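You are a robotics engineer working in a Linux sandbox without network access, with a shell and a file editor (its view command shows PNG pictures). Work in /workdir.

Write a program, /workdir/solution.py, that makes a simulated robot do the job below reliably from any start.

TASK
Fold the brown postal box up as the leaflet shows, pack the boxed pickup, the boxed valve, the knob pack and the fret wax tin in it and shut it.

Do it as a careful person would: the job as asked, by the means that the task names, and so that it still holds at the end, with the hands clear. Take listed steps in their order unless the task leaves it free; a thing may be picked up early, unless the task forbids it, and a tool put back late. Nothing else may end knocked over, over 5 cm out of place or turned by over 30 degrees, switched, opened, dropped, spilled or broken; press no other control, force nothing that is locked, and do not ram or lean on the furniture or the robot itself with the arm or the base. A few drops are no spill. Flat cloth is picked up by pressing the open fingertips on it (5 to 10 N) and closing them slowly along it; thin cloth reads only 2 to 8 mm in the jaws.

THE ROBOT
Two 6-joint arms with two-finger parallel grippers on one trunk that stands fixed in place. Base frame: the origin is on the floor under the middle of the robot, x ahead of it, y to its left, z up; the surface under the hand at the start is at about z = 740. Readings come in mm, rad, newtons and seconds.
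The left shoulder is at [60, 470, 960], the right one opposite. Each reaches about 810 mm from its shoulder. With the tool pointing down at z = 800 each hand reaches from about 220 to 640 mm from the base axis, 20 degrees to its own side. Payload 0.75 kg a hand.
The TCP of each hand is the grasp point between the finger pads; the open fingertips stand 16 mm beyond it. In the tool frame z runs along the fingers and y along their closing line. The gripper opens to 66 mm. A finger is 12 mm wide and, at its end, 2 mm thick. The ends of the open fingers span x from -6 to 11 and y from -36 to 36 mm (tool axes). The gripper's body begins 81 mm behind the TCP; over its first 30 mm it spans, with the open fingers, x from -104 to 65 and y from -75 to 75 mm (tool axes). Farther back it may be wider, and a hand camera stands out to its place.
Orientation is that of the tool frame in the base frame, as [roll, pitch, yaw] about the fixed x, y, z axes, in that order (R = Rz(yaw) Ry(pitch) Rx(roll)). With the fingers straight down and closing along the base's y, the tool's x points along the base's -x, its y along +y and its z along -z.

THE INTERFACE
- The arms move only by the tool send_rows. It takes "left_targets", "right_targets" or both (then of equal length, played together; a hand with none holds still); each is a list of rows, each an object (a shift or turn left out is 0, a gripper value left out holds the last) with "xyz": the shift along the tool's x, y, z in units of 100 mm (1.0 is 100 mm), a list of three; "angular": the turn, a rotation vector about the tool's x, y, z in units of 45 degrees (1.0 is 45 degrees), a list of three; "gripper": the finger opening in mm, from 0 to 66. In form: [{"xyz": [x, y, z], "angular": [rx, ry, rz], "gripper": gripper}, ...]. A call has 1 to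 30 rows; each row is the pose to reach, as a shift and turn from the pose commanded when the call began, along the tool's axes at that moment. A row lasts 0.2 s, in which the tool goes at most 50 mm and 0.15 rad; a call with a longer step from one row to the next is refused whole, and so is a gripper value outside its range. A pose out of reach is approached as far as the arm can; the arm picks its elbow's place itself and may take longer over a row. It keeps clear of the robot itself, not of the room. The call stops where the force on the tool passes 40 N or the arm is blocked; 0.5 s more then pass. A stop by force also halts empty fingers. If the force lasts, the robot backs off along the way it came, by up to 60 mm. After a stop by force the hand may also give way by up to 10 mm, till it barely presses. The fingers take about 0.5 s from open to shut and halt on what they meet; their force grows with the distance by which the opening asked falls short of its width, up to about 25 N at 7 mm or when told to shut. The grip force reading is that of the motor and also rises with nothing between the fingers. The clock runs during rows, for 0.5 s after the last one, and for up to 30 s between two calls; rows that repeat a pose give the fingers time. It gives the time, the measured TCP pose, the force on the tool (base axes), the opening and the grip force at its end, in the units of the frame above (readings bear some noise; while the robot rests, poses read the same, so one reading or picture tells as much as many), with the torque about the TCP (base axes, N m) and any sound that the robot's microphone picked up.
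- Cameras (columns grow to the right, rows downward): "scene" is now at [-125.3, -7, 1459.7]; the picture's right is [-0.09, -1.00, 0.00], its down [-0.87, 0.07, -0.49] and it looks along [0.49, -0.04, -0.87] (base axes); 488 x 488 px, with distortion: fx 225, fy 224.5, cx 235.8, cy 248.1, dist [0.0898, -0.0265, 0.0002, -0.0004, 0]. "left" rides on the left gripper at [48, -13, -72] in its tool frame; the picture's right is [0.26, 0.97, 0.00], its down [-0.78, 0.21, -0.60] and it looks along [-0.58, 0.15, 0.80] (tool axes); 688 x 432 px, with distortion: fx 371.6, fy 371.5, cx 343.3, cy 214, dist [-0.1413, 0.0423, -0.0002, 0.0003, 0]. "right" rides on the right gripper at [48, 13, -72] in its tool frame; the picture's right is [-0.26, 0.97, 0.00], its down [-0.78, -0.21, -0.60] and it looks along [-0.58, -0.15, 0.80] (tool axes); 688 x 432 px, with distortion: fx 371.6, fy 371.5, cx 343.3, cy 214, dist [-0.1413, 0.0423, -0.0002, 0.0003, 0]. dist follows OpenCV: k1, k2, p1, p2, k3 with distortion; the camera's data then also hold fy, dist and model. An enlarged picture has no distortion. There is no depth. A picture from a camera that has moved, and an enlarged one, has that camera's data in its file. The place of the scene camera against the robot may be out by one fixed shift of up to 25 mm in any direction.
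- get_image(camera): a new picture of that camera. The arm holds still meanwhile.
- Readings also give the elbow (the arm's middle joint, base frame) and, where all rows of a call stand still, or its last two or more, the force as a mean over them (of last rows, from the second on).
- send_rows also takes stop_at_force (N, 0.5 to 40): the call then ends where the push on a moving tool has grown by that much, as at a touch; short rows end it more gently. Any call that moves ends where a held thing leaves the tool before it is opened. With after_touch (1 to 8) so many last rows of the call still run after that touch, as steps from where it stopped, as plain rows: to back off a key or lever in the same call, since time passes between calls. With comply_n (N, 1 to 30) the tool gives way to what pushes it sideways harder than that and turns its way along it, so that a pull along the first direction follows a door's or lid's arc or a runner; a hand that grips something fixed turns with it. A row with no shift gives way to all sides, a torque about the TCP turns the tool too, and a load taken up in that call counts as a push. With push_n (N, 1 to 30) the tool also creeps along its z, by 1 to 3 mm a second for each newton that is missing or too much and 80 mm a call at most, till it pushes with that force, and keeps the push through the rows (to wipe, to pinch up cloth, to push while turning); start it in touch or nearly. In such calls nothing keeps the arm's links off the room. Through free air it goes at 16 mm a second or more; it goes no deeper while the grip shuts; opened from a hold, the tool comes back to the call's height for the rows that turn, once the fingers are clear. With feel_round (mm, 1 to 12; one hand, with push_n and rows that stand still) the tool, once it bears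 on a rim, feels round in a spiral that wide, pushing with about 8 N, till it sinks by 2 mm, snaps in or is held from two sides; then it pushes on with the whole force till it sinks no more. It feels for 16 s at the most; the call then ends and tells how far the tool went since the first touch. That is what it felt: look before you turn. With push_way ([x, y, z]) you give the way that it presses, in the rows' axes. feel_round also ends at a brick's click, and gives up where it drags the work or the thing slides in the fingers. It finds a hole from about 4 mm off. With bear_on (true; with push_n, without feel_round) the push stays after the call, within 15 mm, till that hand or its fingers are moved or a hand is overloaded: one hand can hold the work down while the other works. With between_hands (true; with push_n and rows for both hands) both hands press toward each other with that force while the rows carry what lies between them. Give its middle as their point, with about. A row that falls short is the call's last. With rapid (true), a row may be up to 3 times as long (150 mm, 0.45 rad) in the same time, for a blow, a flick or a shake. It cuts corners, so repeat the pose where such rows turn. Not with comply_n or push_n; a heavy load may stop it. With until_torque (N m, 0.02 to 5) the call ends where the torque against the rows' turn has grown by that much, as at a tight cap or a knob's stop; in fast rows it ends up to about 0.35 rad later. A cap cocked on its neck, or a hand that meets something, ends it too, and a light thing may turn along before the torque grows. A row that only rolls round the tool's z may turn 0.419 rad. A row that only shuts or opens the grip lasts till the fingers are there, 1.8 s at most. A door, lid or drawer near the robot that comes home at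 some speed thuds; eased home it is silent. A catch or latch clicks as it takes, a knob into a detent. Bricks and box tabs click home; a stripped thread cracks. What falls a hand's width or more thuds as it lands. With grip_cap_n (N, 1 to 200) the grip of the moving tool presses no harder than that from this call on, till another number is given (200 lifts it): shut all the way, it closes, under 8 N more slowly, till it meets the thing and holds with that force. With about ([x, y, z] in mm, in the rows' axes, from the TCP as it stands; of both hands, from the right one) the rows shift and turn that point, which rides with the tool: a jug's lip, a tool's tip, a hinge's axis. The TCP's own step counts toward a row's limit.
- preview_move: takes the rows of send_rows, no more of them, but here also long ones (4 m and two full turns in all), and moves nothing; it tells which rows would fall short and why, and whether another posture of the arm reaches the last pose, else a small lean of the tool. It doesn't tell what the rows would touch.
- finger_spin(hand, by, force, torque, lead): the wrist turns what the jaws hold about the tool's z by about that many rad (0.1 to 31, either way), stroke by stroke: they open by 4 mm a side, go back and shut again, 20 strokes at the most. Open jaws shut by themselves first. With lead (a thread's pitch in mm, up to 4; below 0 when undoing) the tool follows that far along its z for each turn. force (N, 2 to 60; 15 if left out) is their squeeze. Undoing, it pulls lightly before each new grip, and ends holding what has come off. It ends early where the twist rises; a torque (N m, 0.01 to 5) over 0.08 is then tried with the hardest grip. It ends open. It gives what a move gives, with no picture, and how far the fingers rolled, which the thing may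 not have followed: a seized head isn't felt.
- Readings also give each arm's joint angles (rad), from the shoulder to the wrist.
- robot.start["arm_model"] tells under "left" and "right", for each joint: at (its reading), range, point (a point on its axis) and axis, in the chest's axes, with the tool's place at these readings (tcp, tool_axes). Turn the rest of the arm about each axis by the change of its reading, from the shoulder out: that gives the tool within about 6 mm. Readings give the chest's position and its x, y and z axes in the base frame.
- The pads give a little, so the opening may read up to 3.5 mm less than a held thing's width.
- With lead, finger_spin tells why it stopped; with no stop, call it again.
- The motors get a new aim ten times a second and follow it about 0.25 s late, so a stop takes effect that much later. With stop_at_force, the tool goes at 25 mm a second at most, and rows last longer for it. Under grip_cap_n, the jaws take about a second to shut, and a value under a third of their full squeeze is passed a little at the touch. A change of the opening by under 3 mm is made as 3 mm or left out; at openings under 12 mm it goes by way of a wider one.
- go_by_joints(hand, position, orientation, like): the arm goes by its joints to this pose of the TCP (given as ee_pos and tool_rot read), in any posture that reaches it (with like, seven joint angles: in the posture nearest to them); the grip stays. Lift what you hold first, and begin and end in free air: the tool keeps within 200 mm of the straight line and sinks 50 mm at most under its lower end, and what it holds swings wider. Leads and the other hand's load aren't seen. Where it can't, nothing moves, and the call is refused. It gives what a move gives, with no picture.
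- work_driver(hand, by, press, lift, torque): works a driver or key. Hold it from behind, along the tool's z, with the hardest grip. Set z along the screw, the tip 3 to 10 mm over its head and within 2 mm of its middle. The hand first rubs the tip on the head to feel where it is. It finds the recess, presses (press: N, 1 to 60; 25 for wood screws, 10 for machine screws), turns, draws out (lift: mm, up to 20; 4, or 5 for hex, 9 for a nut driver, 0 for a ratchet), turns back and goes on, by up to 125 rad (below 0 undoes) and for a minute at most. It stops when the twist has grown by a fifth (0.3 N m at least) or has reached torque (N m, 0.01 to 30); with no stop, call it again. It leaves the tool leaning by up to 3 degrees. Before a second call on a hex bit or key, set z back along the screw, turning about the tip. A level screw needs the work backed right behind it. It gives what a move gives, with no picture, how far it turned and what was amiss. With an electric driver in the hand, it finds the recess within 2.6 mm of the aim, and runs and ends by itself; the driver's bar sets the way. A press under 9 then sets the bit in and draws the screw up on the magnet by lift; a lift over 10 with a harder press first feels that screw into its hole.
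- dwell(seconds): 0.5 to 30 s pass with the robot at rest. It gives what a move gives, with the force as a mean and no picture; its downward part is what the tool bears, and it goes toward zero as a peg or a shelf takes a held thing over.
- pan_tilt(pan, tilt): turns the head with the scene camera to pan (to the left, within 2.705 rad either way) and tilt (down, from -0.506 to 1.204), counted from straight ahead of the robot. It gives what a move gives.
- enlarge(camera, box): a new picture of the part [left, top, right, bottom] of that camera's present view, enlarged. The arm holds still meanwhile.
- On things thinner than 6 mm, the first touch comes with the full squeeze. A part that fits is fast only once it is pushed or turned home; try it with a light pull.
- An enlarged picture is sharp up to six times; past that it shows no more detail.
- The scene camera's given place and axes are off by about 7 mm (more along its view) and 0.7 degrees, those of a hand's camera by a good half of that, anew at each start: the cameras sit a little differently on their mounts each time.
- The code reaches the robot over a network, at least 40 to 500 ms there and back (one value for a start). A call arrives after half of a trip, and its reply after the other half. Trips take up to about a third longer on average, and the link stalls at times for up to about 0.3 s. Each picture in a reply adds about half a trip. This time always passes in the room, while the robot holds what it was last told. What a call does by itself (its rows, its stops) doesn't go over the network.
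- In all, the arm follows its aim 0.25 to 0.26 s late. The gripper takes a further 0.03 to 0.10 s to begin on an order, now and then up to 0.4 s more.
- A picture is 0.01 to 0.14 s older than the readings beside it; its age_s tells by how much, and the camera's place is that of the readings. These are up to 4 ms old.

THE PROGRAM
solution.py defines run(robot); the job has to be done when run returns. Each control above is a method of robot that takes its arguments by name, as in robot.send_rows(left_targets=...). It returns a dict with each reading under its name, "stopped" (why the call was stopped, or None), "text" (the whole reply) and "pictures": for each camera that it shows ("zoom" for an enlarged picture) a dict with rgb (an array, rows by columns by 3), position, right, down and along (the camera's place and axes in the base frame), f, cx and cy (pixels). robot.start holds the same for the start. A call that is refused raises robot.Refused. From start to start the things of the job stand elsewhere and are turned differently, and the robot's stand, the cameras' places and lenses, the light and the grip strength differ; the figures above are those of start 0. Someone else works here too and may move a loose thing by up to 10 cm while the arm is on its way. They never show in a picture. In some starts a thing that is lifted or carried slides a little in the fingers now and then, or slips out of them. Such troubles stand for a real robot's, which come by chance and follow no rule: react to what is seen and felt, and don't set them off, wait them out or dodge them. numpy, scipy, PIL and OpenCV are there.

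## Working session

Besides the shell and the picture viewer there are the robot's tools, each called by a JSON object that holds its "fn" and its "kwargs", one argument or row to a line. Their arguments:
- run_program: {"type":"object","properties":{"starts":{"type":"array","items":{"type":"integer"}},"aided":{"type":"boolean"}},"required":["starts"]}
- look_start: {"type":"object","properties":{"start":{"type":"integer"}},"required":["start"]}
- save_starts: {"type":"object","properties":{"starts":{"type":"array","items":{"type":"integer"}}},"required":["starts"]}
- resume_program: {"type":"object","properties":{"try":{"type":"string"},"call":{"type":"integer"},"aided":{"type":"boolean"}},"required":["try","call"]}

Start 0 reads:
t: 0.0
left_ee_pos: [345.5, 77.5, 978.9]
left_tool_rot: [3.133, -0.007, 3.14]
left_ft_force: [0.3, 0.0, -0.7]
left_torque: [0.03, -0.02, -0.01]
left_grip_width: 65.9
left_grasp_force: 0.1
left_joint angles: [0.941, 0.468, 0.0, 1.176, 0.002, 1.51, 0.939]
left_elbow: [170.9, 318.0, 1201.0]
right_ee_pos: [445.9, -349.6, 999.7]
right_tool_rot: [-3.138, -0.009, -3.141]
right_ft_force: [1.0, 0.1, 0.3]
right_torque: [-0.01, 0.04, -0.03]
right_grip_width: 65.9
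right_grasp_force: 0.0
right_joint angles: [0.304, 0.171, 0.0, 1.555, 0.0, 1.426, 0.302]
right_elbow: [164.9, -436.9, 1246.1]
chest position: [-0.1, -0.0, 960.0]
chest axes: [[1.0, 0.0, 0.0], [0.0, 1.0, 0.0], [0.0, 0.0, 1.0]]
head pan, tilt: [-0.086, 1.059]
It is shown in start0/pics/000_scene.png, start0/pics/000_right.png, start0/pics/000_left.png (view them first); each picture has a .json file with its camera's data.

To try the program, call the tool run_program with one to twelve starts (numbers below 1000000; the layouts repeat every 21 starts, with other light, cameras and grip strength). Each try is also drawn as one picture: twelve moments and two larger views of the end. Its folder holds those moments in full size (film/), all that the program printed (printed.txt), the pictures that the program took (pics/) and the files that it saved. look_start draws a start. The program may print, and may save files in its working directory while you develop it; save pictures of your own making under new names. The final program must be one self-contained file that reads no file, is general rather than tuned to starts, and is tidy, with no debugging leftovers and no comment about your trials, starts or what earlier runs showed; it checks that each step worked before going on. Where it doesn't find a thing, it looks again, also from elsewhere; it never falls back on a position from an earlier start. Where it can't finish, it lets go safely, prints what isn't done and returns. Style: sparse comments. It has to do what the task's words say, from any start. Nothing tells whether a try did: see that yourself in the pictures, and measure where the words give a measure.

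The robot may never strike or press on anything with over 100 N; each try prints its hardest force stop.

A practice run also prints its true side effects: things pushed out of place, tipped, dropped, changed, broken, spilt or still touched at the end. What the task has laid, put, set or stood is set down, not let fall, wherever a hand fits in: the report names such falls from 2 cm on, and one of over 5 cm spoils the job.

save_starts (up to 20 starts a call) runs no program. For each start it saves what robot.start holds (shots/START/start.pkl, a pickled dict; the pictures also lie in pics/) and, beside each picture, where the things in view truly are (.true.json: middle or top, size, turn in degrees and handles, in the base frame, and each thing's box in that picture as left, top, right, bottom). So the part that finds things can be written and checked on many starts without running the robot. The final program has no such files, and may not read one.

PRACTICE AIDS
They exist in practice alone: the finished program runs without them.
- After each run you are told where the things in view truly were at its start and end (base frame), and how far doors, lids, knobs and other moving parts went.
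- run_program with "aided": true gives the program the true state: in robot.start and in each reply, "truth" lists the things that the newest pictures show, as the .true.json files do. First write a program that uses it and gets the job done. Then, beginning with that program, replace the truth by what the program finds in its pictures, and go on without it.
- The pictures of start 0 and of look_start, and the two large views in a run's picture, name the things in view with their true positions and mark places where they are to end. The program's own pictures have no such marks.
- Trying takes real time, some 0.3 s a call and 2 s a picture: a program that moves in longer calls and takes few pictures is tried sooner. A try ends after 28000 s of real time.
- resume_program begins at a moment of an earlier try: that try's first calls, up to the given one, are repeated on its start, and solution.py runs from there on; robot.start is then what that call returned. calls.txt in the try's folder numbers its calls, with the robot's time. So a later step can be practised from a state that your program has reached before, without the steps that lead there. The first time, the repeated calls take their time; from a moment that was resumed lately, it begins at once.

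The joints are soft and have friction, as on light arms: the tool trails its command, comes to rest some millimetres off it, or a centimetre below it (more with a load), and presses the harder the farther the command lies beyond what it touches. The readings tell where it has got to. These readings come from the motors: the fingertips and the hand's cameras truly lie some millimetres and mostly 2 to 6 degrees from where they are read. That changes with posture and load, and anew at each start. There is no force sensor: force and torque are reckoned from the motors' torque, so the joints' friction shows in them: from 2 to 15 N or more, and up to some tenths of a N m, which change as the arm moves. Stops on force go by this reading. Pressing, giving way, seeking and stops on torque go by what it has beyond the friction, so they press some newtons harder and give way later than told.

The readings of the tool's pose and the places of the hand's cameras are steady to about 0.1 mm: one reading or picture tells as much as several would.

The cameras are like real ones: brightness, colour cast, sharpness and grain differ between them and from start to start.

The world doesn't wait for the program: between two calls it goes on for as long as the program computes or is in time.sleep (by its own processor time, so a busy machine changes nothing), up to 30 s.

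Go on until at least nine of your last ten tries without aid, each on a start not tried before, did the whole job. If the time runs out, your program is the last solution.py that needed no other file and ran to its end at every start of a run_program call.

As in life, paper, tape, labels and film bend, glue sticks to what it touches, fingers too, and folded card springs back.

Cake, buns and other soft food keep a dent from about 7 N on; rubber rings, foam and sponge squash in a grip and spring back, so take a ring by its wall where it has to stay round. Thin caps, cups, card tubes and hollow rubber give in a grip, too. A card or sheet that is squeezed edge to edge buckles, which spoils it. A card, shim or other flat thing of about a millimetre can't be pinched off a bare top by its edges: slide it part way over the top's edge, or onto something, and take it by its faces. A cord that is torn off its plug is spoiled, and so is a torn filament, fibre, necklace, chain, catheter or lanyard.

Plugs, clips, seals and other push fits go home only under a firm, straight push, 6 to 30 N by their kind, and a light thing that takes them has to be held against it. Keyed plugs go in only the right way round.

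```bash
cd /workdir; ls -laR . | head -50; cat start0/pics/*.json; nproc; free -g; python3 -V; pip list 2>/dev/null | head -50
```

```text
.:
total 16
drwxr-xr-x  4 agent agent 4096 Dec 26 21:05 .
drwxr-xr-x 22 root  root  4096 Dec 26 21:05 ..
drwxr-xr-x  2 agent agent 4096 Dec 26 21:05 pics
drwxr-xr-x  3 agent agent 4096 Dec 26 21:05 start0

./pics:
total 8
drwxr-xr-x 2 agent agent 4096 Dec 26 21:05 .
drwxr-xr-x 4 agent agent 4096 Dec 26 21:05 ..

./start0:
total 12
drwxr-xr-x 3 agent agent 4096 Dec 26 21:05 .
drwxr-xr-x 4 agent agent 4096 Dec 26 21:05 ..
drwxr-xr-x 2 agent agent 4096 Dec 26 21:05 pics

./start0/pics:
total 1176
drwxr-xr-x 2 agent agent   4096 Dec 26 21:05 .
drwxr-xr-x 3 agent agent   4096 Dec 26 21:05 ..
-rw-r--r-- 1 agent agent    273 Jan  1  1970 000_left.json
-rw-r--r-- 1 agent agent 411517 Jan  1  1970 000_left.png
-rw-r--r-- 1 agent agent    278 Jan  1  1970 000_right.json
-rw-r--r-- 1 agent agent 403916 Jan  1  1970 000_right.png
-rw-r--r-- 1 agent agent    275 Jan  1  1970 000_scene.json
-rw-r--r-- 1 agent agent 364085 Jan  1  1970 000_scene.png
{"position": [297.6, 64.2, 1051.4], "right": [-0.2537, 0.9673, 0.0097], "down": [0.7803, 0.1987, 0.5929], "along": [0.5715, 0.158, -0.8052], "f": 371.6, "cx": 343.3, "cy": 214.0, "fy": 371.5, "dist": [-0.1413, 0.0423, -0.0002, 0.0003, 0], "model": "radial", "age_s": 0.079}{"position": [397.7, -337.5, 1071.3], "right": [0.2571, 0.9664, -0.0069], "down": [0.7803, -0.2034, 0.5914], "along": [0.5701, -0.1575, -0.8063], "f": 371.6, "cx": 343.3, "cy": 214.0, "fy": 371.5, "dist": [-0.1413, 0.0423, -0.0002, 0.0003, 0], "model": "radial", "age_s": 0.101}{"position": [-125.3, -7.0, 1459.7], "right": [-0.0852, -0.9964, 0.0], "down": [-0.8692, 0.0743, -0.4888], "along": [0.487, -0.0416, -0.8724], "f": 225.0, "cx":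 235.8, "cy": 248.1, "fy": 224.5, "dist": [0.0898, -0.0265, 0.0002, -0.0004, 0], "model": "radial", "age_s": 0.085}2
               total        used        free      shared  buff/cache   available
Mem:               3           0           3           0           0           3
Swap:              0           0           0
Python 3.13.15
```

View /workdir/start0/pics/000_scene.png

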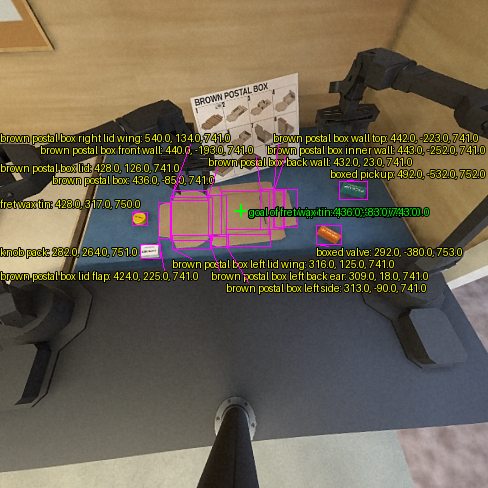

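View /workdir/start0/pics/000_right.png

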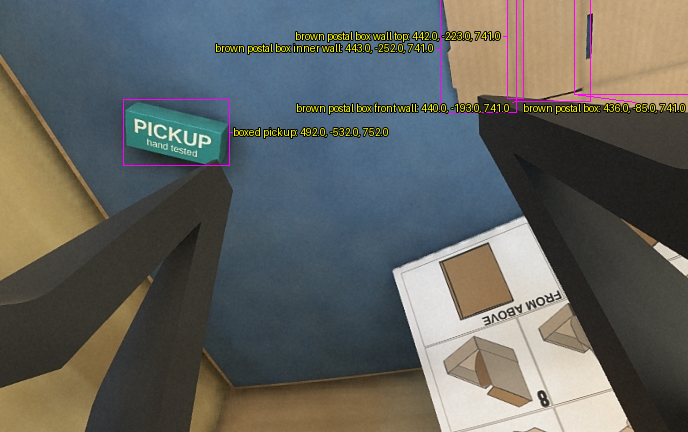

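View /workdir/start0/pics/000_left.png

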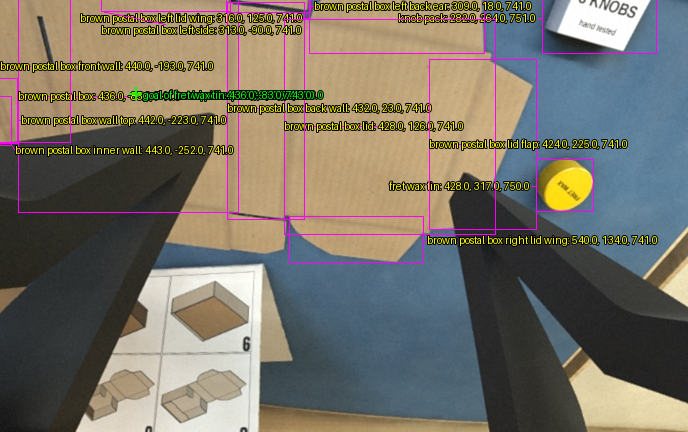

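{"fn": "save_starts", "kwargs": {
  "starts": [0,1,2,3,4,5,6,7,8,9,10,11,12,13,14,15,16,17,18,19]
}}

```text
shots/0: start.pkl, pics/000_scene.true.json, pics/000_right.true.json, pics/000_left.true.json
shots/1: start.pkl, pics/000_scene.true.json, pics/000_right.true.json, pics/000_left.true.json
shots/2: start.pkl, pics/000_scene.true.json, pics/000_right.true.json, pics/000_left.true.json
shots/3: start.pkl, pics/000_scene.true.json, pics/000_right.true.json, pics/000_left.true.json
shots/4: start.pkl, pics/000_scene.true.json, pics/000_right.true.json, pics/000_left.true.json
shots/5: start.pkl, pics/000_scene.true.json, pics/000_right.true.json, pics/000_left.true.json
shots/6: start.pkl, pics/000_scene.true.json, pics/000_right.true.json, pics/000_left.true.json
shots/7: start.pkl, pics/000_scene.true.json, pics/000_right.true.json, pics/000_left.true.json
shots/8: start.pkl, pics/000_scene.true.json, pics/000_right.true.json, pics/000_left.true.json
shots/9: start.pkl, pics/000_scene.true.json, pics/000_right.true.json, pics/000_left.true.json
shots/10: start.pkl, pics/000_scene.true.json, pics/000_right.true.json, pics/000_left.true.json
shots/11: start.pkl, pics/000_scene.true.json, pics/000_right.true.json, pics/000_left.true.json
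shots/12: start.pkl, pics/000_scene.true.json, pics/000_right.true.json, pics/000_left.true.json
shots/13: start.pkl, pics/000_scene.true.json, pics/000_right.true.json, pics/000_left.true.json
shots/14: start.pkl, pics/000_scene.true.json, pics/000_right.true.json, pics/000_left.true.json
shots/15: start.pkl, pics/000_scene.true.json, pics/000_right.true.json, pics/000_left.true.json
shots/16: start.pkl, pics/000_scene.true.json, pics/000_right.true.json, pics/000_left.true.json
shots/17: start.pkl, pics/000_scene.true.json, pics/000_right.true.json, pics/000_left.true.json
shots/18: start.pkl, pics/000_scene.true.json, pics/000_right.true.json, pics/000_left.true.json
shots/19: start.pkl, pics/000_scene.true.json, pics/000_right.true.json, pics/000_left.true.json
```

```bash
cd /workdir; ls -R shots/0; cat shots/0/pics/000_scene.true.json; python3 -c "
import pickle
d=pickle.load(open('shots/0/start.pkl','rb'))
for k,v in d.items():
    if k=='pictures':
        for c,p in v.items(): print(c,{a:(b if a!='rgb' else b.shape) for a,b in p.items()})
    else: print(k,':',v)
"; python3 -c "import cv2,scipy,numpy,PIL;print(cv2.__version__,scipy.__version__,numpy.__version__)"; python3 -c "import matplotlib; print(matplotlib.__version__)"; python3 -c "import mujoco"
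```

```text
shots/0:
pics
start.pkl

shots/0/pics:
000_left.json
000_left.png
000_left.true.json
000_right.json
000_right.png
000_right.true.json
000_scene.json
000_scene.png
000_scene.true.json
{"time_s": 0.0, "things": [{"name": "brown postal box", "centre": [436.0, -85.0, 741.0], "size": [193.0, 163.0, 3.0], "yaw": 2.0, "tilt": 0, "foot_top_z": [740.0, 743.0], "box": [221, 191, 269, 234]}, {"name": "boxed pickup", "centre": [492.0, -532.0, 752.0], "size": [90.0, 36.0, 24.0], "yaw": 61.0, "tilt": 0, "foot_top_z": [740.0, 764.0], "box": [339, 181, 367, 199]}, {"name": "brown postal box inside", "top": [436.0, -83.0, 743.0], "size": [166.0, 126.0], "yaw": 2.0}, {"name": "boxed valve", "centre": [292.0, -380.0, 753.0], "size": [75.0, 28.0, 26.0], "yaw": 47.0, "tilt": 0, "foot_top_z": [740.0, 766.0], "box": [316, 225, 341, 244]}, {"name": "knob pack", "centre": [282.0, 264.0, 751.0], "size": [60.0, 42.0, 22.0], "yaw": 91.0, "tilt": 0, "foot_top_z": [740.0, 762.0], "box": [140, 244, 160, 258]}, {"name": "fret wax tin", "centre": [428.0, 317.0, 750.0], "size": [48.0, 48.0, 21.0], "yaw": -113.0, "tilt": 0, "foot_top_z": [740.0, 761.0], "box": [132, 212, 147, 225]}, {"name": "brown postal box left lid wing", "centre": [316.0, 125.0, 741.0], "handles": [[298.0, 137.0, 741.0]], "moves": "turns", "axis": [-0.04, 1.0, 0.0], "pivot": [336.0, 123.0, 741.0], "now": 0.0, "shut_open": [90.0, 0.0], "box": [172, 235, 210, 249]}, {"name": "brown postal box left back ear", "centre": [309.0, 18.0, 741.0], "handles": [[319.0, 41.0, 741.0]], "moves": "turns", "axis": [1.0, 0.04, 0.0], "pivot": [309.0, -12.0, 741.0], "now": 0.0, "shut_open": [90.0, 0.0], "box": [211, 234, 228, 247]}, {"name": "brown postal box lid", "centre": [428.0, 126.0, 741.0], "moves": "turns", "axis": [1.0, 0.04, 0.0],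 "pivot": [431.0, 50.0, 741.0], "now": 0.0, "shut_open": [90.0, 0.0], "box": [170, 197, 212, 240]}, {"name": "brown postal box back wall", "centre": [432.0, 23.0, 741.0], "moves": "turns", "axis": [1.0, 0.04, 0.0], "pivot": [433.0, -3.0, 741.0], "now": -0.0, "shut_open": [90.0, 0.0], "box": [208, 195, 226, 236]}, {"name": "brown postal box inner wall", "centre": [443.0, -252.0, 741.0], "handles": [[443.0, -271.0, 741.0]], "moves": "turns", "axis": [-1.0, -0.04, 0.0], "pivot": [442.0, -226.0, 741.0], "now": -0.0, "shut_open": [90.0, 0.0], "box": [274, 189, 297, 227]}, {"name": "brown postal box wall top", "centre": [442.0, -223.0, 741.0], "moves": "turns", "axis": [-1.0, -0.04, 0.0], "pivot": [441.0, -219.0, 741.0], "now": -0.0, "shut_open": [90.0, 0.0], "box": [273, 190, 284, 227]}, {"name": "brown postal box lid flap", "centre": [424.0, 225.0, 741.0], "handles": [[424.0, 239.0, 741.0]], "moves": "turns", "axis": [1.0, 0.04, 0.0], "pivot": [425.0, 202.0, 741.0], "now": 0.0, "shut_open": [90.0, 0.0], "box": [158, 202, 171, 238]}, {"name": "brown postal box left side", "centre": [313.0, -90.0, 741.0], "moves": "turns", "axis": [-0.04, 1.0, 0.0], "pivot": [340.0, -89.0, 741.0], "now": 0.0, "shut_open": [90.0, 0.0], "box": [226, 229, 270, 246]}, {"name": "brown postal box front wall", "centre": [440.0, -193.0, 741.0], "moves": "turns", "axis": [-1.0, -0.04, 0.0], "pivot": [439.0, -166.0, 741.0], "now": -0.0, "shut_open": [90.0, 0.0], "box": [260, 189, 283, 229]}, {"name": "brown postal box right lid wing", "centre": [540.0, 134.0, 741.0], "handles": [[556.0, 147.0, 741.0]], "moves": "turns", "axis": [0.04, -1.0, 0.0], "pivot": [520.0, 130.0, 741.0], "now": 0.0, "shut_open": [90.0, 0.0], "box": [173, 190, 207, 200]}]}stopped : None
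text : t: 0.0
left_ee_pos: [345.5, 77.5, 978.9]
left_tool_rot: [3.133, -0.007, 3.14]
left_ft_force: [0.3, 0.0, -0.7]
left_torque: [0.03, -0.02, -0.01]
left_grip_width: 65.9
left_grasp_force: 0.1
left_joint angles: [0.941, 0.468, 0.0, 1.176, 0.002, 1.51, 0.939]
left_elbow: [170.9, 318.0, 1201.0]
right_ee_pos: [445.9, -349.6, 999.7]
right_tool_rot: [-3.138, -0.009, -3.141]
right_ft_force: [1.0, 0.1, 0.3]
right_torque: [-0.01, 0.04, -0.03]
right_grip_width: 65.9
right_grasp_force: 0.0
right_joint angles: [0.304, 0.171, 0.0, 1.555, 0.0, 1.426, 0.302]
right_elbow: [164.9, -436.9, 1246.1]
chest position: [-0.1, -0.0, 960.0]
chest axes: [[1.0, 0.0, 0.0], [0.0, 1.0, 0.0], [0.0, 0.0, 1.0]]
head pan, tilt: [-0.086, 1.059]
t : 0.0
left_ee_pos : [345.5, 77.5, 978.9]
left_tool_rot : [3.133, -0.007, 3.14]
left_ft_force : [0.3, 0.0, -0.7]
left_torque : [0.03, -0.02, -0.01]
left_grip_width : 65.9
left_grasp_force : 0.1
left_joint angles : [0.941, 0.468, 0.0, 1.176, 0.002, 1.51, 0.939]
left_elbow : [170.9, 318.0, 1201.0]
right_ee_pos : [445.9, -349.6, 999.7]
right_tool_rot : [-3.138, -0.009, -3.141]
right_ft_force : [1.0, 0.1, 0.3]
right_torque : [-0.01, 0.04, -0.03]
right_grip_width : 65.9
right_grasp_force : 0.0
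right_joint angles : [0.304, 0.171, 0.0, 1.555, 0.0, 1.426, 0.302]
right_elbow : [164.9, -436.9, 1246.1]
chest position : [-0.1, -0.0, 960.0]
chest axes : [[1.0, 0.0, 0.0], [0.0, 1.0, 0.0], [0.0, 0.0, 1.0]]
head pan, tilt : [-0.086, 1.059]
scene {'position': array([-125.3,   -7. , 1459.7]), 'right': array([-0.0852, -0.9964,  0.    ]), 'down': array([-0.8692,  0.0743, -0.4888]), 'along': array([ 0.487 , -0.0416, -0.8724]), 'f': 225.0, 'cx': 235.8, 'cy': 248.1, 'fy': 224.5, 'dist': array([ 0.0898, -0.0265,  0.0002, -0.0004,  0.    ]), 'model': 'radial', 'age_s': 0.085, 'rgb': (488, 488, 3)}
right {'position': array([ 397.7, -337.5, 1071.3]), 'right': array([ 0.2571,  0.9664, -0.0069]), 'down': array([ 0.7803, -0.2034,  0.5914]), 'along': array([ 0.5701, -0.1575, -0.8063]), 'f': 371.6, 'cx': 343.3, 'cy': 214.0, 'fy': 371.5, 'dist': array([-0.1413,  0.0423, -0.0002,  0.0003,  0.    ]), 'model': 'radial', 'age_s': 0.101, 'rgb': (432, 688, 3)}
left {'position': array([ 297.6,   64.2, 1051.4]), 'right': array([-0.2537,  0.9673,  0.0097]), 'down': array([0.7803, 0.1987, 0.5929]), 'along': array([ 0.5715,  0.158 , -0.8052]), 'f': 371.6, 'cx': 343.3, 'cy': 214.0, 'fy': 371.5, 'dist': array([-0.1413,  0.0423, -0.0002,  0.0003,  0.    ]), 'model': 'radial', 'age_s': 0.079, 'rgb': (432, 688, 3)}
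arm_model : {'left': {'at': [0.94143, 0.46862, 0.00017, 1.17565, 0.00087, 1.50954, 0.93916], 'range': [[-3.05433, 3.05433], [-1.81514, 1.22173], [0.0, 0.0], [0.03491, 3.10669], [-3.05433, 3.05433], [-1.8326, 2.19911], [-3.05433, 3.05433]], 'point': [[60.0, 470.0, -48.0], [60.0, 470.0, 0.0], [60.0, 470.0, 0.0], [171.0, 317.5, 240.8], [288.4, 156.3, 226.1], [347.1, 75.6, 218.8], [346.3, 76.6, 114.0]], 'axis': [[0.0, 0.0, -1.0], [0.8084, 0.5886, 0.0], [0.0, 0.0, 0.0], [0.8084, 0.5886, 0.0], [-0.587, 0.8062, 0.0733], [0.8084, 0.5887, -0.0009], [0.0079, -0.0093, 0.9999]], 'slides': [False, False, False, False, False, False, False], 'tcp': [345.6, 77.5, 19.0], 'tool_axes': [[-1.0, 0.0014, 0.0071], [0.0014, 1.0, 0.0093], [-0.0071, 0.0093, -0.9999]]}, 'right': {'at': [0.30281, 0.17087, 0.0, 1.55456, -0.00087, 1.42576, 0.30264], 'range': [[-3.05433, 3.05433], [-1.81514, 1.22173], [0.0, 0.0], [0.03491, 3.10669], [-3.05433, 3.05433], [-1.8326, 2.19911], [-3.05433, 3.05433]], 'point': [[60.0, -470.0, -48.1], [60.0, -470.0, 0.0], [60.0, -470.0, 0.0], [164.7, -437.3, 285.5], [353.3, -378.3, 254.7], [447.6, -348.9, 239.3], [446.7, -349.3, 134.6]], 'axis': [[0.0, 0.0, 1.0], [-0.2983, 0.9545, 0.0], [0.0, 0.0, 0.0], [-0.2983, 0.9545, 0.0], [0.9431, 0.2947, -0.1541], [-0.2984, 0.9544, -0.0008], [-0.0089, -0.0037, -1.0]], 'slides': [False, False, False, False, False, False, False], 'tcp': [445.9, -349.6, 39.6], 'tool_axes': [[-1.0, 0.0004, 0.0081], [0.0004, 1.0, -0.0037], [-0.0081, -0.0037, -1.0]]}}
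4.12.0 1.16.1 2.3.5Traceback (most recent call last):
  File "<string>", line 1, in <module>
    import matplotlib; print(matplotlib.__version__)
    ^^^^^^^^^^^^^^^^^
ModuleNotFoundError: No module named 'matplotlib'
```

```bash
cd /workdir; python3 -c "import mujoco; print(mujoco.__version__)"; python3 -m pip list 2>/dev/null | head -40; python3 - <<'E'
import json,glob
for s in range(20):
    d=json.load(open(f'shots/{s}/pics/000_scene.true.json'))
    print(s)
    for t in d['things']:
        if 'moves' not in t: print('   ',t['name'],t.get('centre',t.get('top')),t['size'],t['yaw'])
E
python3 - <<'E'
import cv2,numpy as np
ims=[cv2.imread(f'/workdir/shots/{s}/pics/000_scene.png')[40:330] for s in range(20)]
cv2.imwrite('/workdir/pics/all_a.png',np.vstack([np.hstack(ims[i*4:i*4+4]) for i in range(5)]))
E
```

```text
3.10.0
0
    brown postal box [436.0, -85.0, 741.0] [193.0, 163.0, 3.0] 2.0
    boxed pickup [492.0, -532.0, 752.0] [90.0, 36.0, 24.0] 61.0
    brown postal box inside [436.0, -83.0, 743.0] [166.0, 126.0] 2.0
    boxed valve [292.0, -380.0, 753.0] [75.0, 28.0, 26.0] 47.0
    knob pack [282.0, 264.0, 751.0] [60.0, 42.0, 22.0] 91.0
    fret wax tin [428.0, 317.0, 750.0] [48.0, 48.0, 21.0] -113.0
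1
    brown postal box [459.0, -112.0, 741.0] [193.0, 163.0, 3.0] 1.0
    boxed pickup [280.0, -342.0, 752.0] [90.0, 36.0, 24.0] 104.0
    brown postal box inside [459.0, -110.0, 743.0] [166.0, 126.0] 1.0
    boxed valve [332.0, -440.0, 753.0] [75.0, 28.0, 26.0] 163.0
    knob pack [362.0, 341.0, 751.0] [60.0, 42.0, 22.0] -65.0
    fret wax tin [546.0, 321.0, 750.0] [48.0, 48.0, 21.0] -108.0
2
    brown postal box [418.0, -69.0, 741.0] [193.0, 163.0, 3.0] 20.0
    boxed pickup [309.0, -349.0, 752.0] [90.0, 36.0, 24.0] -135.0
    brown postal box inside [417.0, -67.0, 743.0] [166.0, 126.0] 20.0
    boxed valve [529.0, -338.0, 753.0] [75.0, 28.0, 26.0] 143.0
    knob pack [399.0, 326.0, 751.0] [60.0, 42.0, 22.0] -20.0
    fret wax tin [600.0, 150.0, 750.0] [48.0, 48.0, 21.0] 102.0
3
    brown postal box [465.0, -158.0, 741.0] [193.0, 163.0, 3.0] 27.0
    boxed pickup [532.0, -537.0, 752.0] [90.0, 36.0, 24.0] -63.0
    brown postal box inside [464.0, -156.0, 743.0] [166.0, 126.0] 27.0
    boxed valve [689.0, -369.0, 753.0] [75.0, 28.0, 26.0] -19.0
    knob pack [398.0, 324.0, 751.0] [60.0, 42.0, 22.0] 23.0
    fret wax tin [514.0, 255.0, 750.0] [48.0, 48.0, 21.0] 178.0
4
    brown postal box [432.0, -72.0, 741.0] [193.0, 163.0, 3.0] -7.0
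    boxed pickup [406.0, -391.0, 752.0] [90.0, 36.0, 24.0] 162.0
    brown postal box inside [432.0, -71.0, 743.0] [166.0, 126.0] -7.0
    boxed valve [553.0, -317.0, 753.0] [75.0, 28.0, 26.0] 7.0
    knob pack [558.0, 335.0, 751.0] [60.0, 42.0, 22.0] 116.0
    fret wax tin [275.0, 216.0, 750.0] [48.0, 48.0, 21.0] -134.0
5
    brown postal box [444.0, -43.0, 741.0] [193.0, 163.0, 3.0] 29.0
    boxed pickup [383.0, -380.0, 752.0] [90.0, 36.0, 24.0] -9.0
    brown postal box inside [443.0, -42.0, 743.0] [166.0, 126.0] 29.0
    boxed valve [557.0, -446.0, 753.0] [75.0, 28.0, 26.0] -97.0
    knob pack [526.0, 279.0, 751.0] [60.0, 42.0, 22.0] -14.0
    fret wax tin [525.0, 382.0, 750.0] [48.0, 48.0, 21.0] 53.0
6
    brown postal box [435.0, 65.0, 741.0] [193.0, 163.0, 3.0] 156.0
    boxed pickup [389.0, -360.0, 752.0] [90.0, 36.0, 24.0] -29.0
    brown postal box inside [434.0, 64.0, 743.0] [166.0, 126.0] 156.0
    boxed valve [619.0, -367.0, 753.0] [75.0, 28.0, 26.0] -23.0
    knob pack [534.0, 439.0, 751.0] [60.0, 42.0, 22.0] -97.0
    fret wax tin [316.0, 314.0, 750.0] [48.0, 48.0, 21.0] 108.0
7
    brown postal box [336.0, -80.0, 741.0] [193.0, 163.0, 3.0] -27.0
    boxed pickup [390.0, -394.0, 752.0] [90.0, 36.0, 24.0] -38.0
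    brown postal box inside [336.0, -78.0, 743.0] [166.0, 126.0] -27.0
    boxed valve [507.0, -339.0, 753.0] [75.0, 28.0, 26.0] 124.0
    knob pack [354.0, 298.0, 751.0] [60.0, 42.0, 22.0] -29.0
    fret wax tin [540.0, 320.0, 750.0] [48.0, 48.0, 21.0] 53.0
8
    brown postal box [381.0, -117.0, 741.0] [193.0, 163.0, 3.0] 23.0
    boxed pickup [345.0, -386.0, 752.0] [90.0, 36.0, 24.0] -25.0
    brown postal box inside [381.0, -116.0, 743.0] [166.0, 126.0] 23.0
    boxed valve [643.0, -365.0, 753.0] [75.0, 28.0, 26.0] 38.0
    knob pack [697.0, 225.0, 751.0] [60.0, 42.0, 22.0] 97.0
    fret wax tin [391.0, 326.0, 750.0] [48.0, 48.0, 21.0] -159.0
9
    brown postal box [444.0, -95.0, 741.0] [193.0, 163.0, 3.0] 8.0
    boxed pickup [516.0, -432.0, 752.0] [90.0, 36.0, 24.0] 54.0
    brown postal box inside [444.0, -93.0, 743.0] [166.0, 126.0] 8.0
    boxed valve [452.0, -350.0, 753.0] [75.0, 28.0, 26.0] -175.0
    knob pack [548.0, 350.0, 751.0] [60.0, 42.0, 22.0] -88.0
    fret wax tin [415.0, 296.0, 750.0] [48.0, 48.0, 21.0] -13.0
10
    brown postal box [499.0, -30.0, 741.0] [193.0, 163.0, 3.0] 5.0
    boxed pickup [411.0, -354.0, 752.0] [90.0, 36.0, 24.0] -58.0
    brown postal box inside [499.0, -28.0, 743.0] [166.0, 126.0] 5.0
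    boxed valve [561.0, -351.0, 753.0] [75.0, 28.0, 26.0] -93.0
    knob pack [276.0, 232.0, 751.0] [60.0, 42.0, 22.0] 84.0
    fret wax tin [329.0, 379.0, 750.0] [48.0, 48.0, 21.0] 80.0
11
    brown postal box [366.0, -77.0, 741.0] [193.0, 163.0, 3.0] -15.0
    boxed pickup [558.0, -363.0, 752.0] [90.0, 36.0, 24.0] -169.0
    brown postal box inside [367.0, -75.0, 743.0] [166.0, 126.0] -15.0
    boxed valve [388.0, -371.0, 753.0] [75.0, 28.0, 26.0] -46.0
    knob pack [432.0, 383.0, 751.0] [60.0, 42.0, 22.0] -138.0
    fret wax tin [646.0, 202.0, 750.0] [48.0, 48.0, 21.0] 54.0
12
    brown postal box [447.0, -55.0, 741.0] [193.0, 163.0, 3.0] -2.0
    boxed pickup [345.0, -297.0, 752.0] [90.0, 36.0, 24.0] 110.0
    brown postal box inside [447.0, -53.0, 743.0] [166.0, 126.0] -2.0
    boxed valve [567.0, -454.0, 753.0] [75.0, 28.0, 26.0] -95.0
    knob pack [717.0, 265.0, 751.0] [60.0, 42.0, 22.0] -80.0
    fret wax tin [537.0, 440.0, 750.0] [48.0, 48.0, 21.0] 95.0
13
    brown postal box [395.0, -166.0, 741.0] [193.0, 163.0, 3.0] 29.0
    boxed pickup [306.0, -493.0, 752.0] [90.0, 36.0, 24.0] -126.0
    brown postal box inside [394.0, -164.0, 743.0] [166.0, 126.0] 29.0
    boxed valve [434.0, -445.0, 753.0] [75.0, 28.0, 26.0] 13.0
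    knob pack [417.0, 361.0, 751.0] [60.0, 42.0, 22.0] 60.0
    fret wax tin [574.0, 140.0, 750.0] [48.0, 48.0, 21.0] -140.0
14
    brown postal box [347.0, -11.0, 741.0] [193.0, 163.0, 3.0] -37.0
    boxed pickup [532.0, -417.0, 752.0] [90.0, 36.0, 24.0] -107.0
    brown postal box inside [348.0, -10.0, 743.0] [166.0, 126.0] -37.0
    boxed valve [311.0, -322.0, 753.0] [75.0, 28.0, 26.0] 32.0
    knob pack [386.0, 337.0, 751.0] [60.0, 42.0, 22.0] -110.0
    fret wax tin [608.0, 347.0, 750.0] [48.0, 48.0, 21.0] 130.0
15
    brown postal box [448.0, 39.0, 741.0] [193.0, 163.0, 3.0] -175.0
    boxed pickup [542.0, -387.0, 752.0] [90.0, 36.0, 24.0] 44.0
    brown postal box inside [448.0, 38.0, 743.0] [166.0, 126.0] -175.0
    boxed valve [279.0, -230.0, 753.0] [75.0, 28.0, 26.0] -77.0
    knob pack [672.0, 283.0, 751.0] [60.0, 42.0, 22.0] 171.0
    fret wax tin [341.0, 379.0, 750.0] [48.0, 48.0, 21.0] -171.0
16
    brown postal box [447.0, -45.0, 741.0] [193.0, 163.0, 3.0] 20.0
    boxed pickup [358.0, -459.0, 752.0] [90.0, 36.0, 24.0] 180.0
    brown postal box inside [446.0, -43.0, 743.0] [166.0, 126.0] 20.0
    boxed valve [514.0, -291.0, 753.0] [75.0, 28.0, 26.0] 4.0
    knob pack [365.0, 344.0, 751.0] [60.0, 42.0, 22.0] -173.0
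    fret wax tin [641.0, 356.0, 750.0] [48.0, 48.0, 21.0] -39.0
17
    brown postal box [450.0, -105.0, 741.0] [193.0, 163.0, 3.0] 31.0
    boxed pickup [517.0, -353.0, 752.0] [90.0, 36.0, 24.0] 29.0
    brown postal box inside [449.0, -104.0, 743.0] [166.0, 126.0] 31.0
    boxed valve [293.0, -435.0, 753.0] [75.0, 28.0, 26.0] -174.0
    knob pack [408.0, 415.0, 751.0] [60.0, 42.0, 22.0] 120.0
    fret wax tin [274.0, 315.0, 750.0] [48.0, 48.0, 21.0] -165.0
18
    brown postal box [405.0, 0.0, 741.0] [193.0, 163.0, 3.0] 21.0
    boxed pickup [563.0, -388.0, 752.0] [90.0, 36.0, 24.0] -151.0
    brown postal box inside [404.0, 1.0, 743.0] [166.0, 126.0] 21.0
    boxed valve [399.0, -364.0, 753.0] [75.0, 28.0, 26.0] -116.0
    knob pack [602.0, 240.0, 751.0] [60.0, 42.0, 22.0] -64.0
    fret wax tin [454.0, 378.0, 750.0] [48.0, 48.0, 21.0] 112.0
19
    brown postal box [390.0, -38.0, 741.0] [193.0, 163.0, 3.0] 9.0
    boxed pickup [339.0, -355.0, 752.0] [90.0, 36.0, 24.0] -54.0
    brown postal box inside [390.0, -36.0, 743.0] [166.0, 126.0] 9.0
    boxed valve [447.0, -406.0, 753.0] [75.0, 28.0, 26.0] 4.0
    knob pack [553.0, 210.0, 751.0] [60.0, 42.0, 22.0] -66.0
    fret wax tin [512.0, 415.0, 750.0] [48.0, 48.0, 21.0] -96.0
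```

View /workdir/pics/all_a.png

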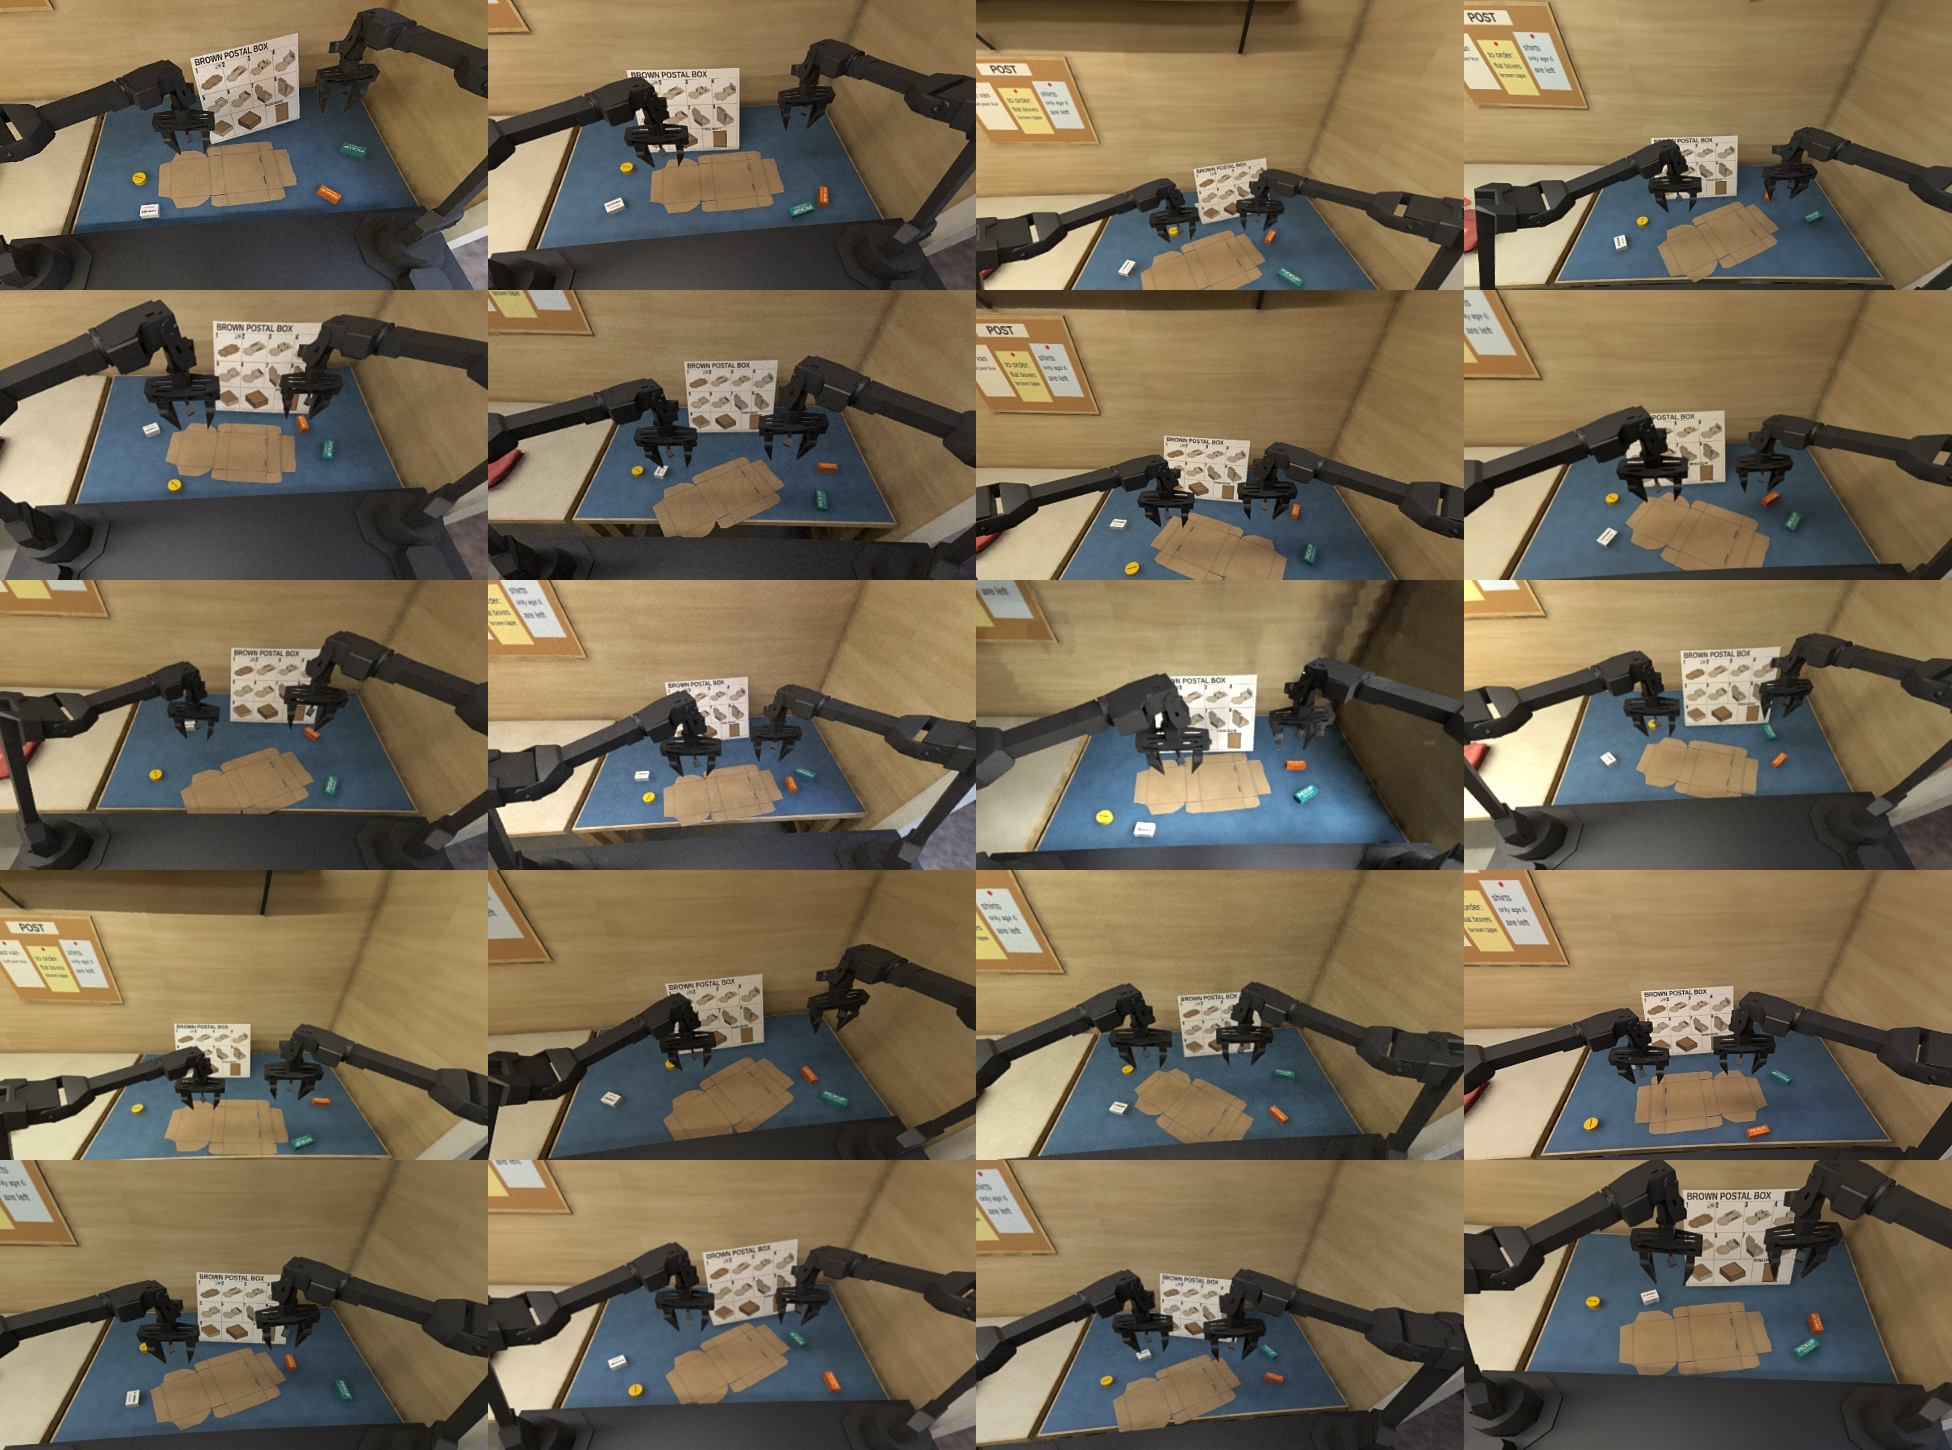

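```bash
cd /workdir; cat > solution.py <<'E'
import numpy as np
def run(robot):
    r=robot.enlarge(camera="scene", box=[185,65,305,185])
    print(r['text']); print({k:(v if k!='rgb' else v.shape) for k,v in r['pictures']['zoom'].items()})
    r=robot.enlarge(camera="scene", box=[190,90,250,150])
    r=robot.enlarge(camera="scene", box=[240,80,300,140])
    r=robot.enlarge(camera="scene", box=[200,125,260,185])
    r=robot.enlarge(camera="scene", box=[240,115,300,175])
    r=robot.enlarge(camera="scene", box=[150,140,310,300])
    r=robot.send_rows(left_targets=[{"xyz":[0,0.2,0]},{"xyz":[0,0.4,0]}])
    print(r['text']); print(r.keys(), r['pictures'].keys())
    for t in r['truth']: print(t)
    print([a for a in dir(robot) if not a.startswith('_')])
E
```

```text
(no output)
```

{"fn": "run_program", "kwargs": {
  "starts": [0],
  "aided": true
}}

```text
start 0: the program ran to its end; ended at 4 s after 7 calls; force stops 0; side effects: none; picture: runs/002_start0/film.png
truly, at the start (base frame, mm): brown postal box middle [436.0, -85.0, 741.0], turned 2.0 degrees; boxed pickup middle [492.0, -532.0, 752.0], turned 61.0 degrees; brown postal box inside top [436.0, -83.0, 743.0], turned 2.0 degrees; boxed valve middle [292.0, -380.0, 753.0], turned 47.0 degrees; knob pack middle [282.0, 264.0, 751.0], turned 91.0 degrees; fret wax tin middle [428.0, 317.0, 750.0], turned -113.0 degrees; brown postal box left lid wing middle [316.0, 125.0, 741.0], turned to 0.0 degrees (shut 90.0, open 0.0); brown postal box left back ear middle [309.0, 18.0, 741.0], turned to 0.0 degrees (shut 90.0, open 0.0); brown postal box lid middle [428.0, 126.0, 741.0], turned to 0.0 degrees (shut 90.0, open 0.0); brown postal box back wall middle [432.0, 23.0, 741.0],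 turned to -0.0 degrees (shut 90.0, open 0.0); brown postal box inner wall middle [443.0, -252.0, 741.0], turned to -0.0 degrees (shut 90.0, open 0.0); brown postal box wall top middle [442.0, -223.0, 741.0], turned to -0.0 degrees (shut 90.0, open 0.0); brown postal box lid flap middle [424.0, 225.0, 741.0], turned to 0.0 degrees (shut 90.0, open 0.0); brown postal box left side middle [313.0, -90.0, 741.0], turned to 0.0 degrees (shut 90.0, open 0.0); brown postal box front wall middle [440.0, -193.0, 741.0], turned to -0.0 degrees (shut 90.0, open 0.0); brown postal box right lid wing middle [540.0, 134.0, 741.0], turned to 0.0 degrees (shut 90.0, open 0.0)
truly, at the end (base frame, mm): brown postal box middle [436.0, -85.0, 741.0], turned 2.0 degrees; boxed pickup middle [492.0, -532.0, 752.0], turned 61.0 degrees; brown postal box inside top [436.0, -83.0, 743.0], turned 2.0 degrees; boxed valve middle [292.0, -380.0, 753.0], turned 47.0 degrees; knob pack middle [282.0, 264.0, 751.0], turned 91.0 degrees; fret wax tin middle [428.0, 317.0, 750.0], turned -113.0 degrees; brown postal box left lid wing middle [316.0, 125.0, 741.0], turned to 0.0 degrees (shut 90.0, open 0.0); brown postal box lid middle [428.0, 126.0, 741.0], turned to 0.0 degrees (shut 90.0, open 0.0); brown postal box left back ear middle [309.0, 18.0, 741.0], turned to 0.0 degrees (shut 90.0, open 0.0); brown postal box back wall middle [432.0, 23.0, 741.0], turned to -0.0 degrees (shut 90.0, open 0.0); brown postal box lid flap middle [424.0, 225.0, 741.0], turned to 0.0 degrees (shut 90.0, open 0.0); brown postal box inner wall middle [443.0, -252.0, 741.0], turned to -0.0 degrees (shut 90.0, open 0.0); brown postal box wall top middle [442.0, -223.0, 741.0], turned to -0.0 degrees (shut 90.0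, open 0.0); brown postal box right lid wing middle [540.0, 134.0, 741.0], turned to 0.0 degrees (shut 90.0, open 0.0); brown postal box front wall middle [440.0, -193.0, 741.0], turned to -0.0 degrees (shut 90.0, open 0.0); brown postal box left side middle [313.0, -90.0, 741.0], turned to 0.0 degrees (shut 90.0, open 0.0)
truly, parts that move: brown postal box left lid wing turns from 90 (shut) to 0 (open) degrees: 0 at the start, 0 to 0 on the way, 0 at the end; brown postal box left back ear turns from 90 (shut) to 0 (open) degrees: 0 at the start, 0 to 0 on the way, 0 at the end; brown postal box lid turns from 90 (shut) to 0 (open) degrees: 0 at the start, 0 to 0 on the way, 0 at the end; brown postal box back wall turns from 90 (shut) to 0 (open) degrees: -0 at the start, -0 to -0 on the way, -0 at the end; brown postal box inner wall turns from 90 (shut) to 0 (open) degrees: -0 at the start, -0 to -0 on the way, -0 at the end; brown postal box wall top turns from 90 (shut) to 0 (open) degrees: -0 at the start, -0 to -0 on the way, -0 at the end; brown postal box lid flap turns from 90 (shut) to 0 (open) degrees: 0 at the start, 0 to 0 on the way, 0 at the end; brown postal box left side turns from 90 (shut) to 0 (open) degrees: 0 at the start, 0 to 0 on the way, 0 at the end
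name': 'boxed valve', 'centre': [292.0, -380.0, 753.0], 'size': [75.0, 28.0, 26.0], 'yaw': 47.0, 'tilt': 0, 'foot_top_z': [740.0, 766.0]}
{'name': 'knob pack', 'centre': [282.0, 264.0, 751.0], 'size': [60.0, 42.0, 22.0], 'yaw': 91.0, 'tilt': 0, 'foot_top_z': [740.0, 762.0]}
{'name': 'fret wax tin', 'centre': [428.0, 317.0, 750.0], 'size': [48.0, 48.0, 21.0], 'yaw': -113.0, 'tilt': 0, 'foot_top_z': [740.0, 761.0]}
{'name': 'brown postal box left lid wing', 'centre': [316.0, 125.0, 741.0], 'handles': [[298.0, 137.0, 741.0]], 'moves': 'turns', 'axis': [-0.04, 1.0, 0.0], 'pivot': [336.0, 123.0, 741.0], 'now': 0.0, 'shut_open': [90.0, 0.0]}
{'name': 'brown postal box lid', 'centre': [428.0, 126.0, 741.0], 'moves': 'turns', 'axis': [1.0, 0.04, 0.0], 'pivot': [431.0, 50.0, 741.0], 'now': 0.0, 'shut_open': [90.0, 0.0]}
{'name': 'brown postal box left back ear', 'centre': [309.0, 18.0, 741.0], 'handles': [[319.0, 41.0, 741.0]], 'moves': 'turns', 'axis': [1.0, 0.04, 0.0], 'pivot': [309.0, -12.0, 741.0], 'now': 0.0, 'shut_open': [90.0, 0.0]}
{'name': 'brown postal box back wall', 'centre': [432.0, 23.0, 741.0], 'moves': 'turns', 'axis': [1.0, 0.04, 0.0], 'pivot': [433.0, -3.0, 741.0], 'now': -0.0, 'shut_open': [90.0, 0.0]}
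{'name': 'brown postal box lid flap', 'centre': [424.0, 225.0, 741.0], 'handles': [[424.0, 239.0, 741.0]], 'moves': 'turns', 'axis': [1.0, 0.04, 0.0], 'pivot': [425.0, 202.0, 741.0], 'now': 0.0, 'shut_open': [90.0, 0.0]}
{'name': 'brown postal box inner wall', 'centre': [443.0, -252.0, 741.0], 'handles': [[443.0, -271.0, 741.0]], 'moves': 'turns', 'axis': [-1.0, -0.04, 0.0], 'pivot': [442.0, -226.0, 741.0], 'now': -0.0, 'shut_open': [90.0, 0.0]}
{'name': 'brown postal box wall top', 'centre': [442.0, -223.0, 741.0], 'moves': 'turns', 'axis': [-1.0, -0.04, 0.0], 'pivot': [441.0, -219.0, 741.0], 'now': -0.0, 'shut_open': [90.0, 0.0]}
{'name': 'brown postal box right lid wing', 'centre': [540.0, 134.0, 741.0], 'handles': [[556.0, 147.0, 741.0]], 'moves': 'turns', 'axis': [0.04, -1.0, 0.0], 'pivot': [520.0, 130.0, 741.0], 'now': 0.0, 'shut_open': [90.0, 0.0]}
{'name': 'brown postal box front wall', 'centre': [440.0, -193.0, 741.0], 'moves': 'turns', 'axis': [-1.0, -0.04, 0.0], 'pivot': [439.0, -166.0, 741.0], 'now': -0.0, 'shut_open': [90.0, 0.0]}
{'name': 'brown postal box left side', 'centre': [313.0, -90.0, 741.0], 'moves': 'turns', 'axis': [-0.04, 1.0, 0.0], 'pivot': [340.0, -89.0, 741.0], 'now': 0.0, 'shut_open': [90.0, 0.0]}
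['Refused', 'start']
```

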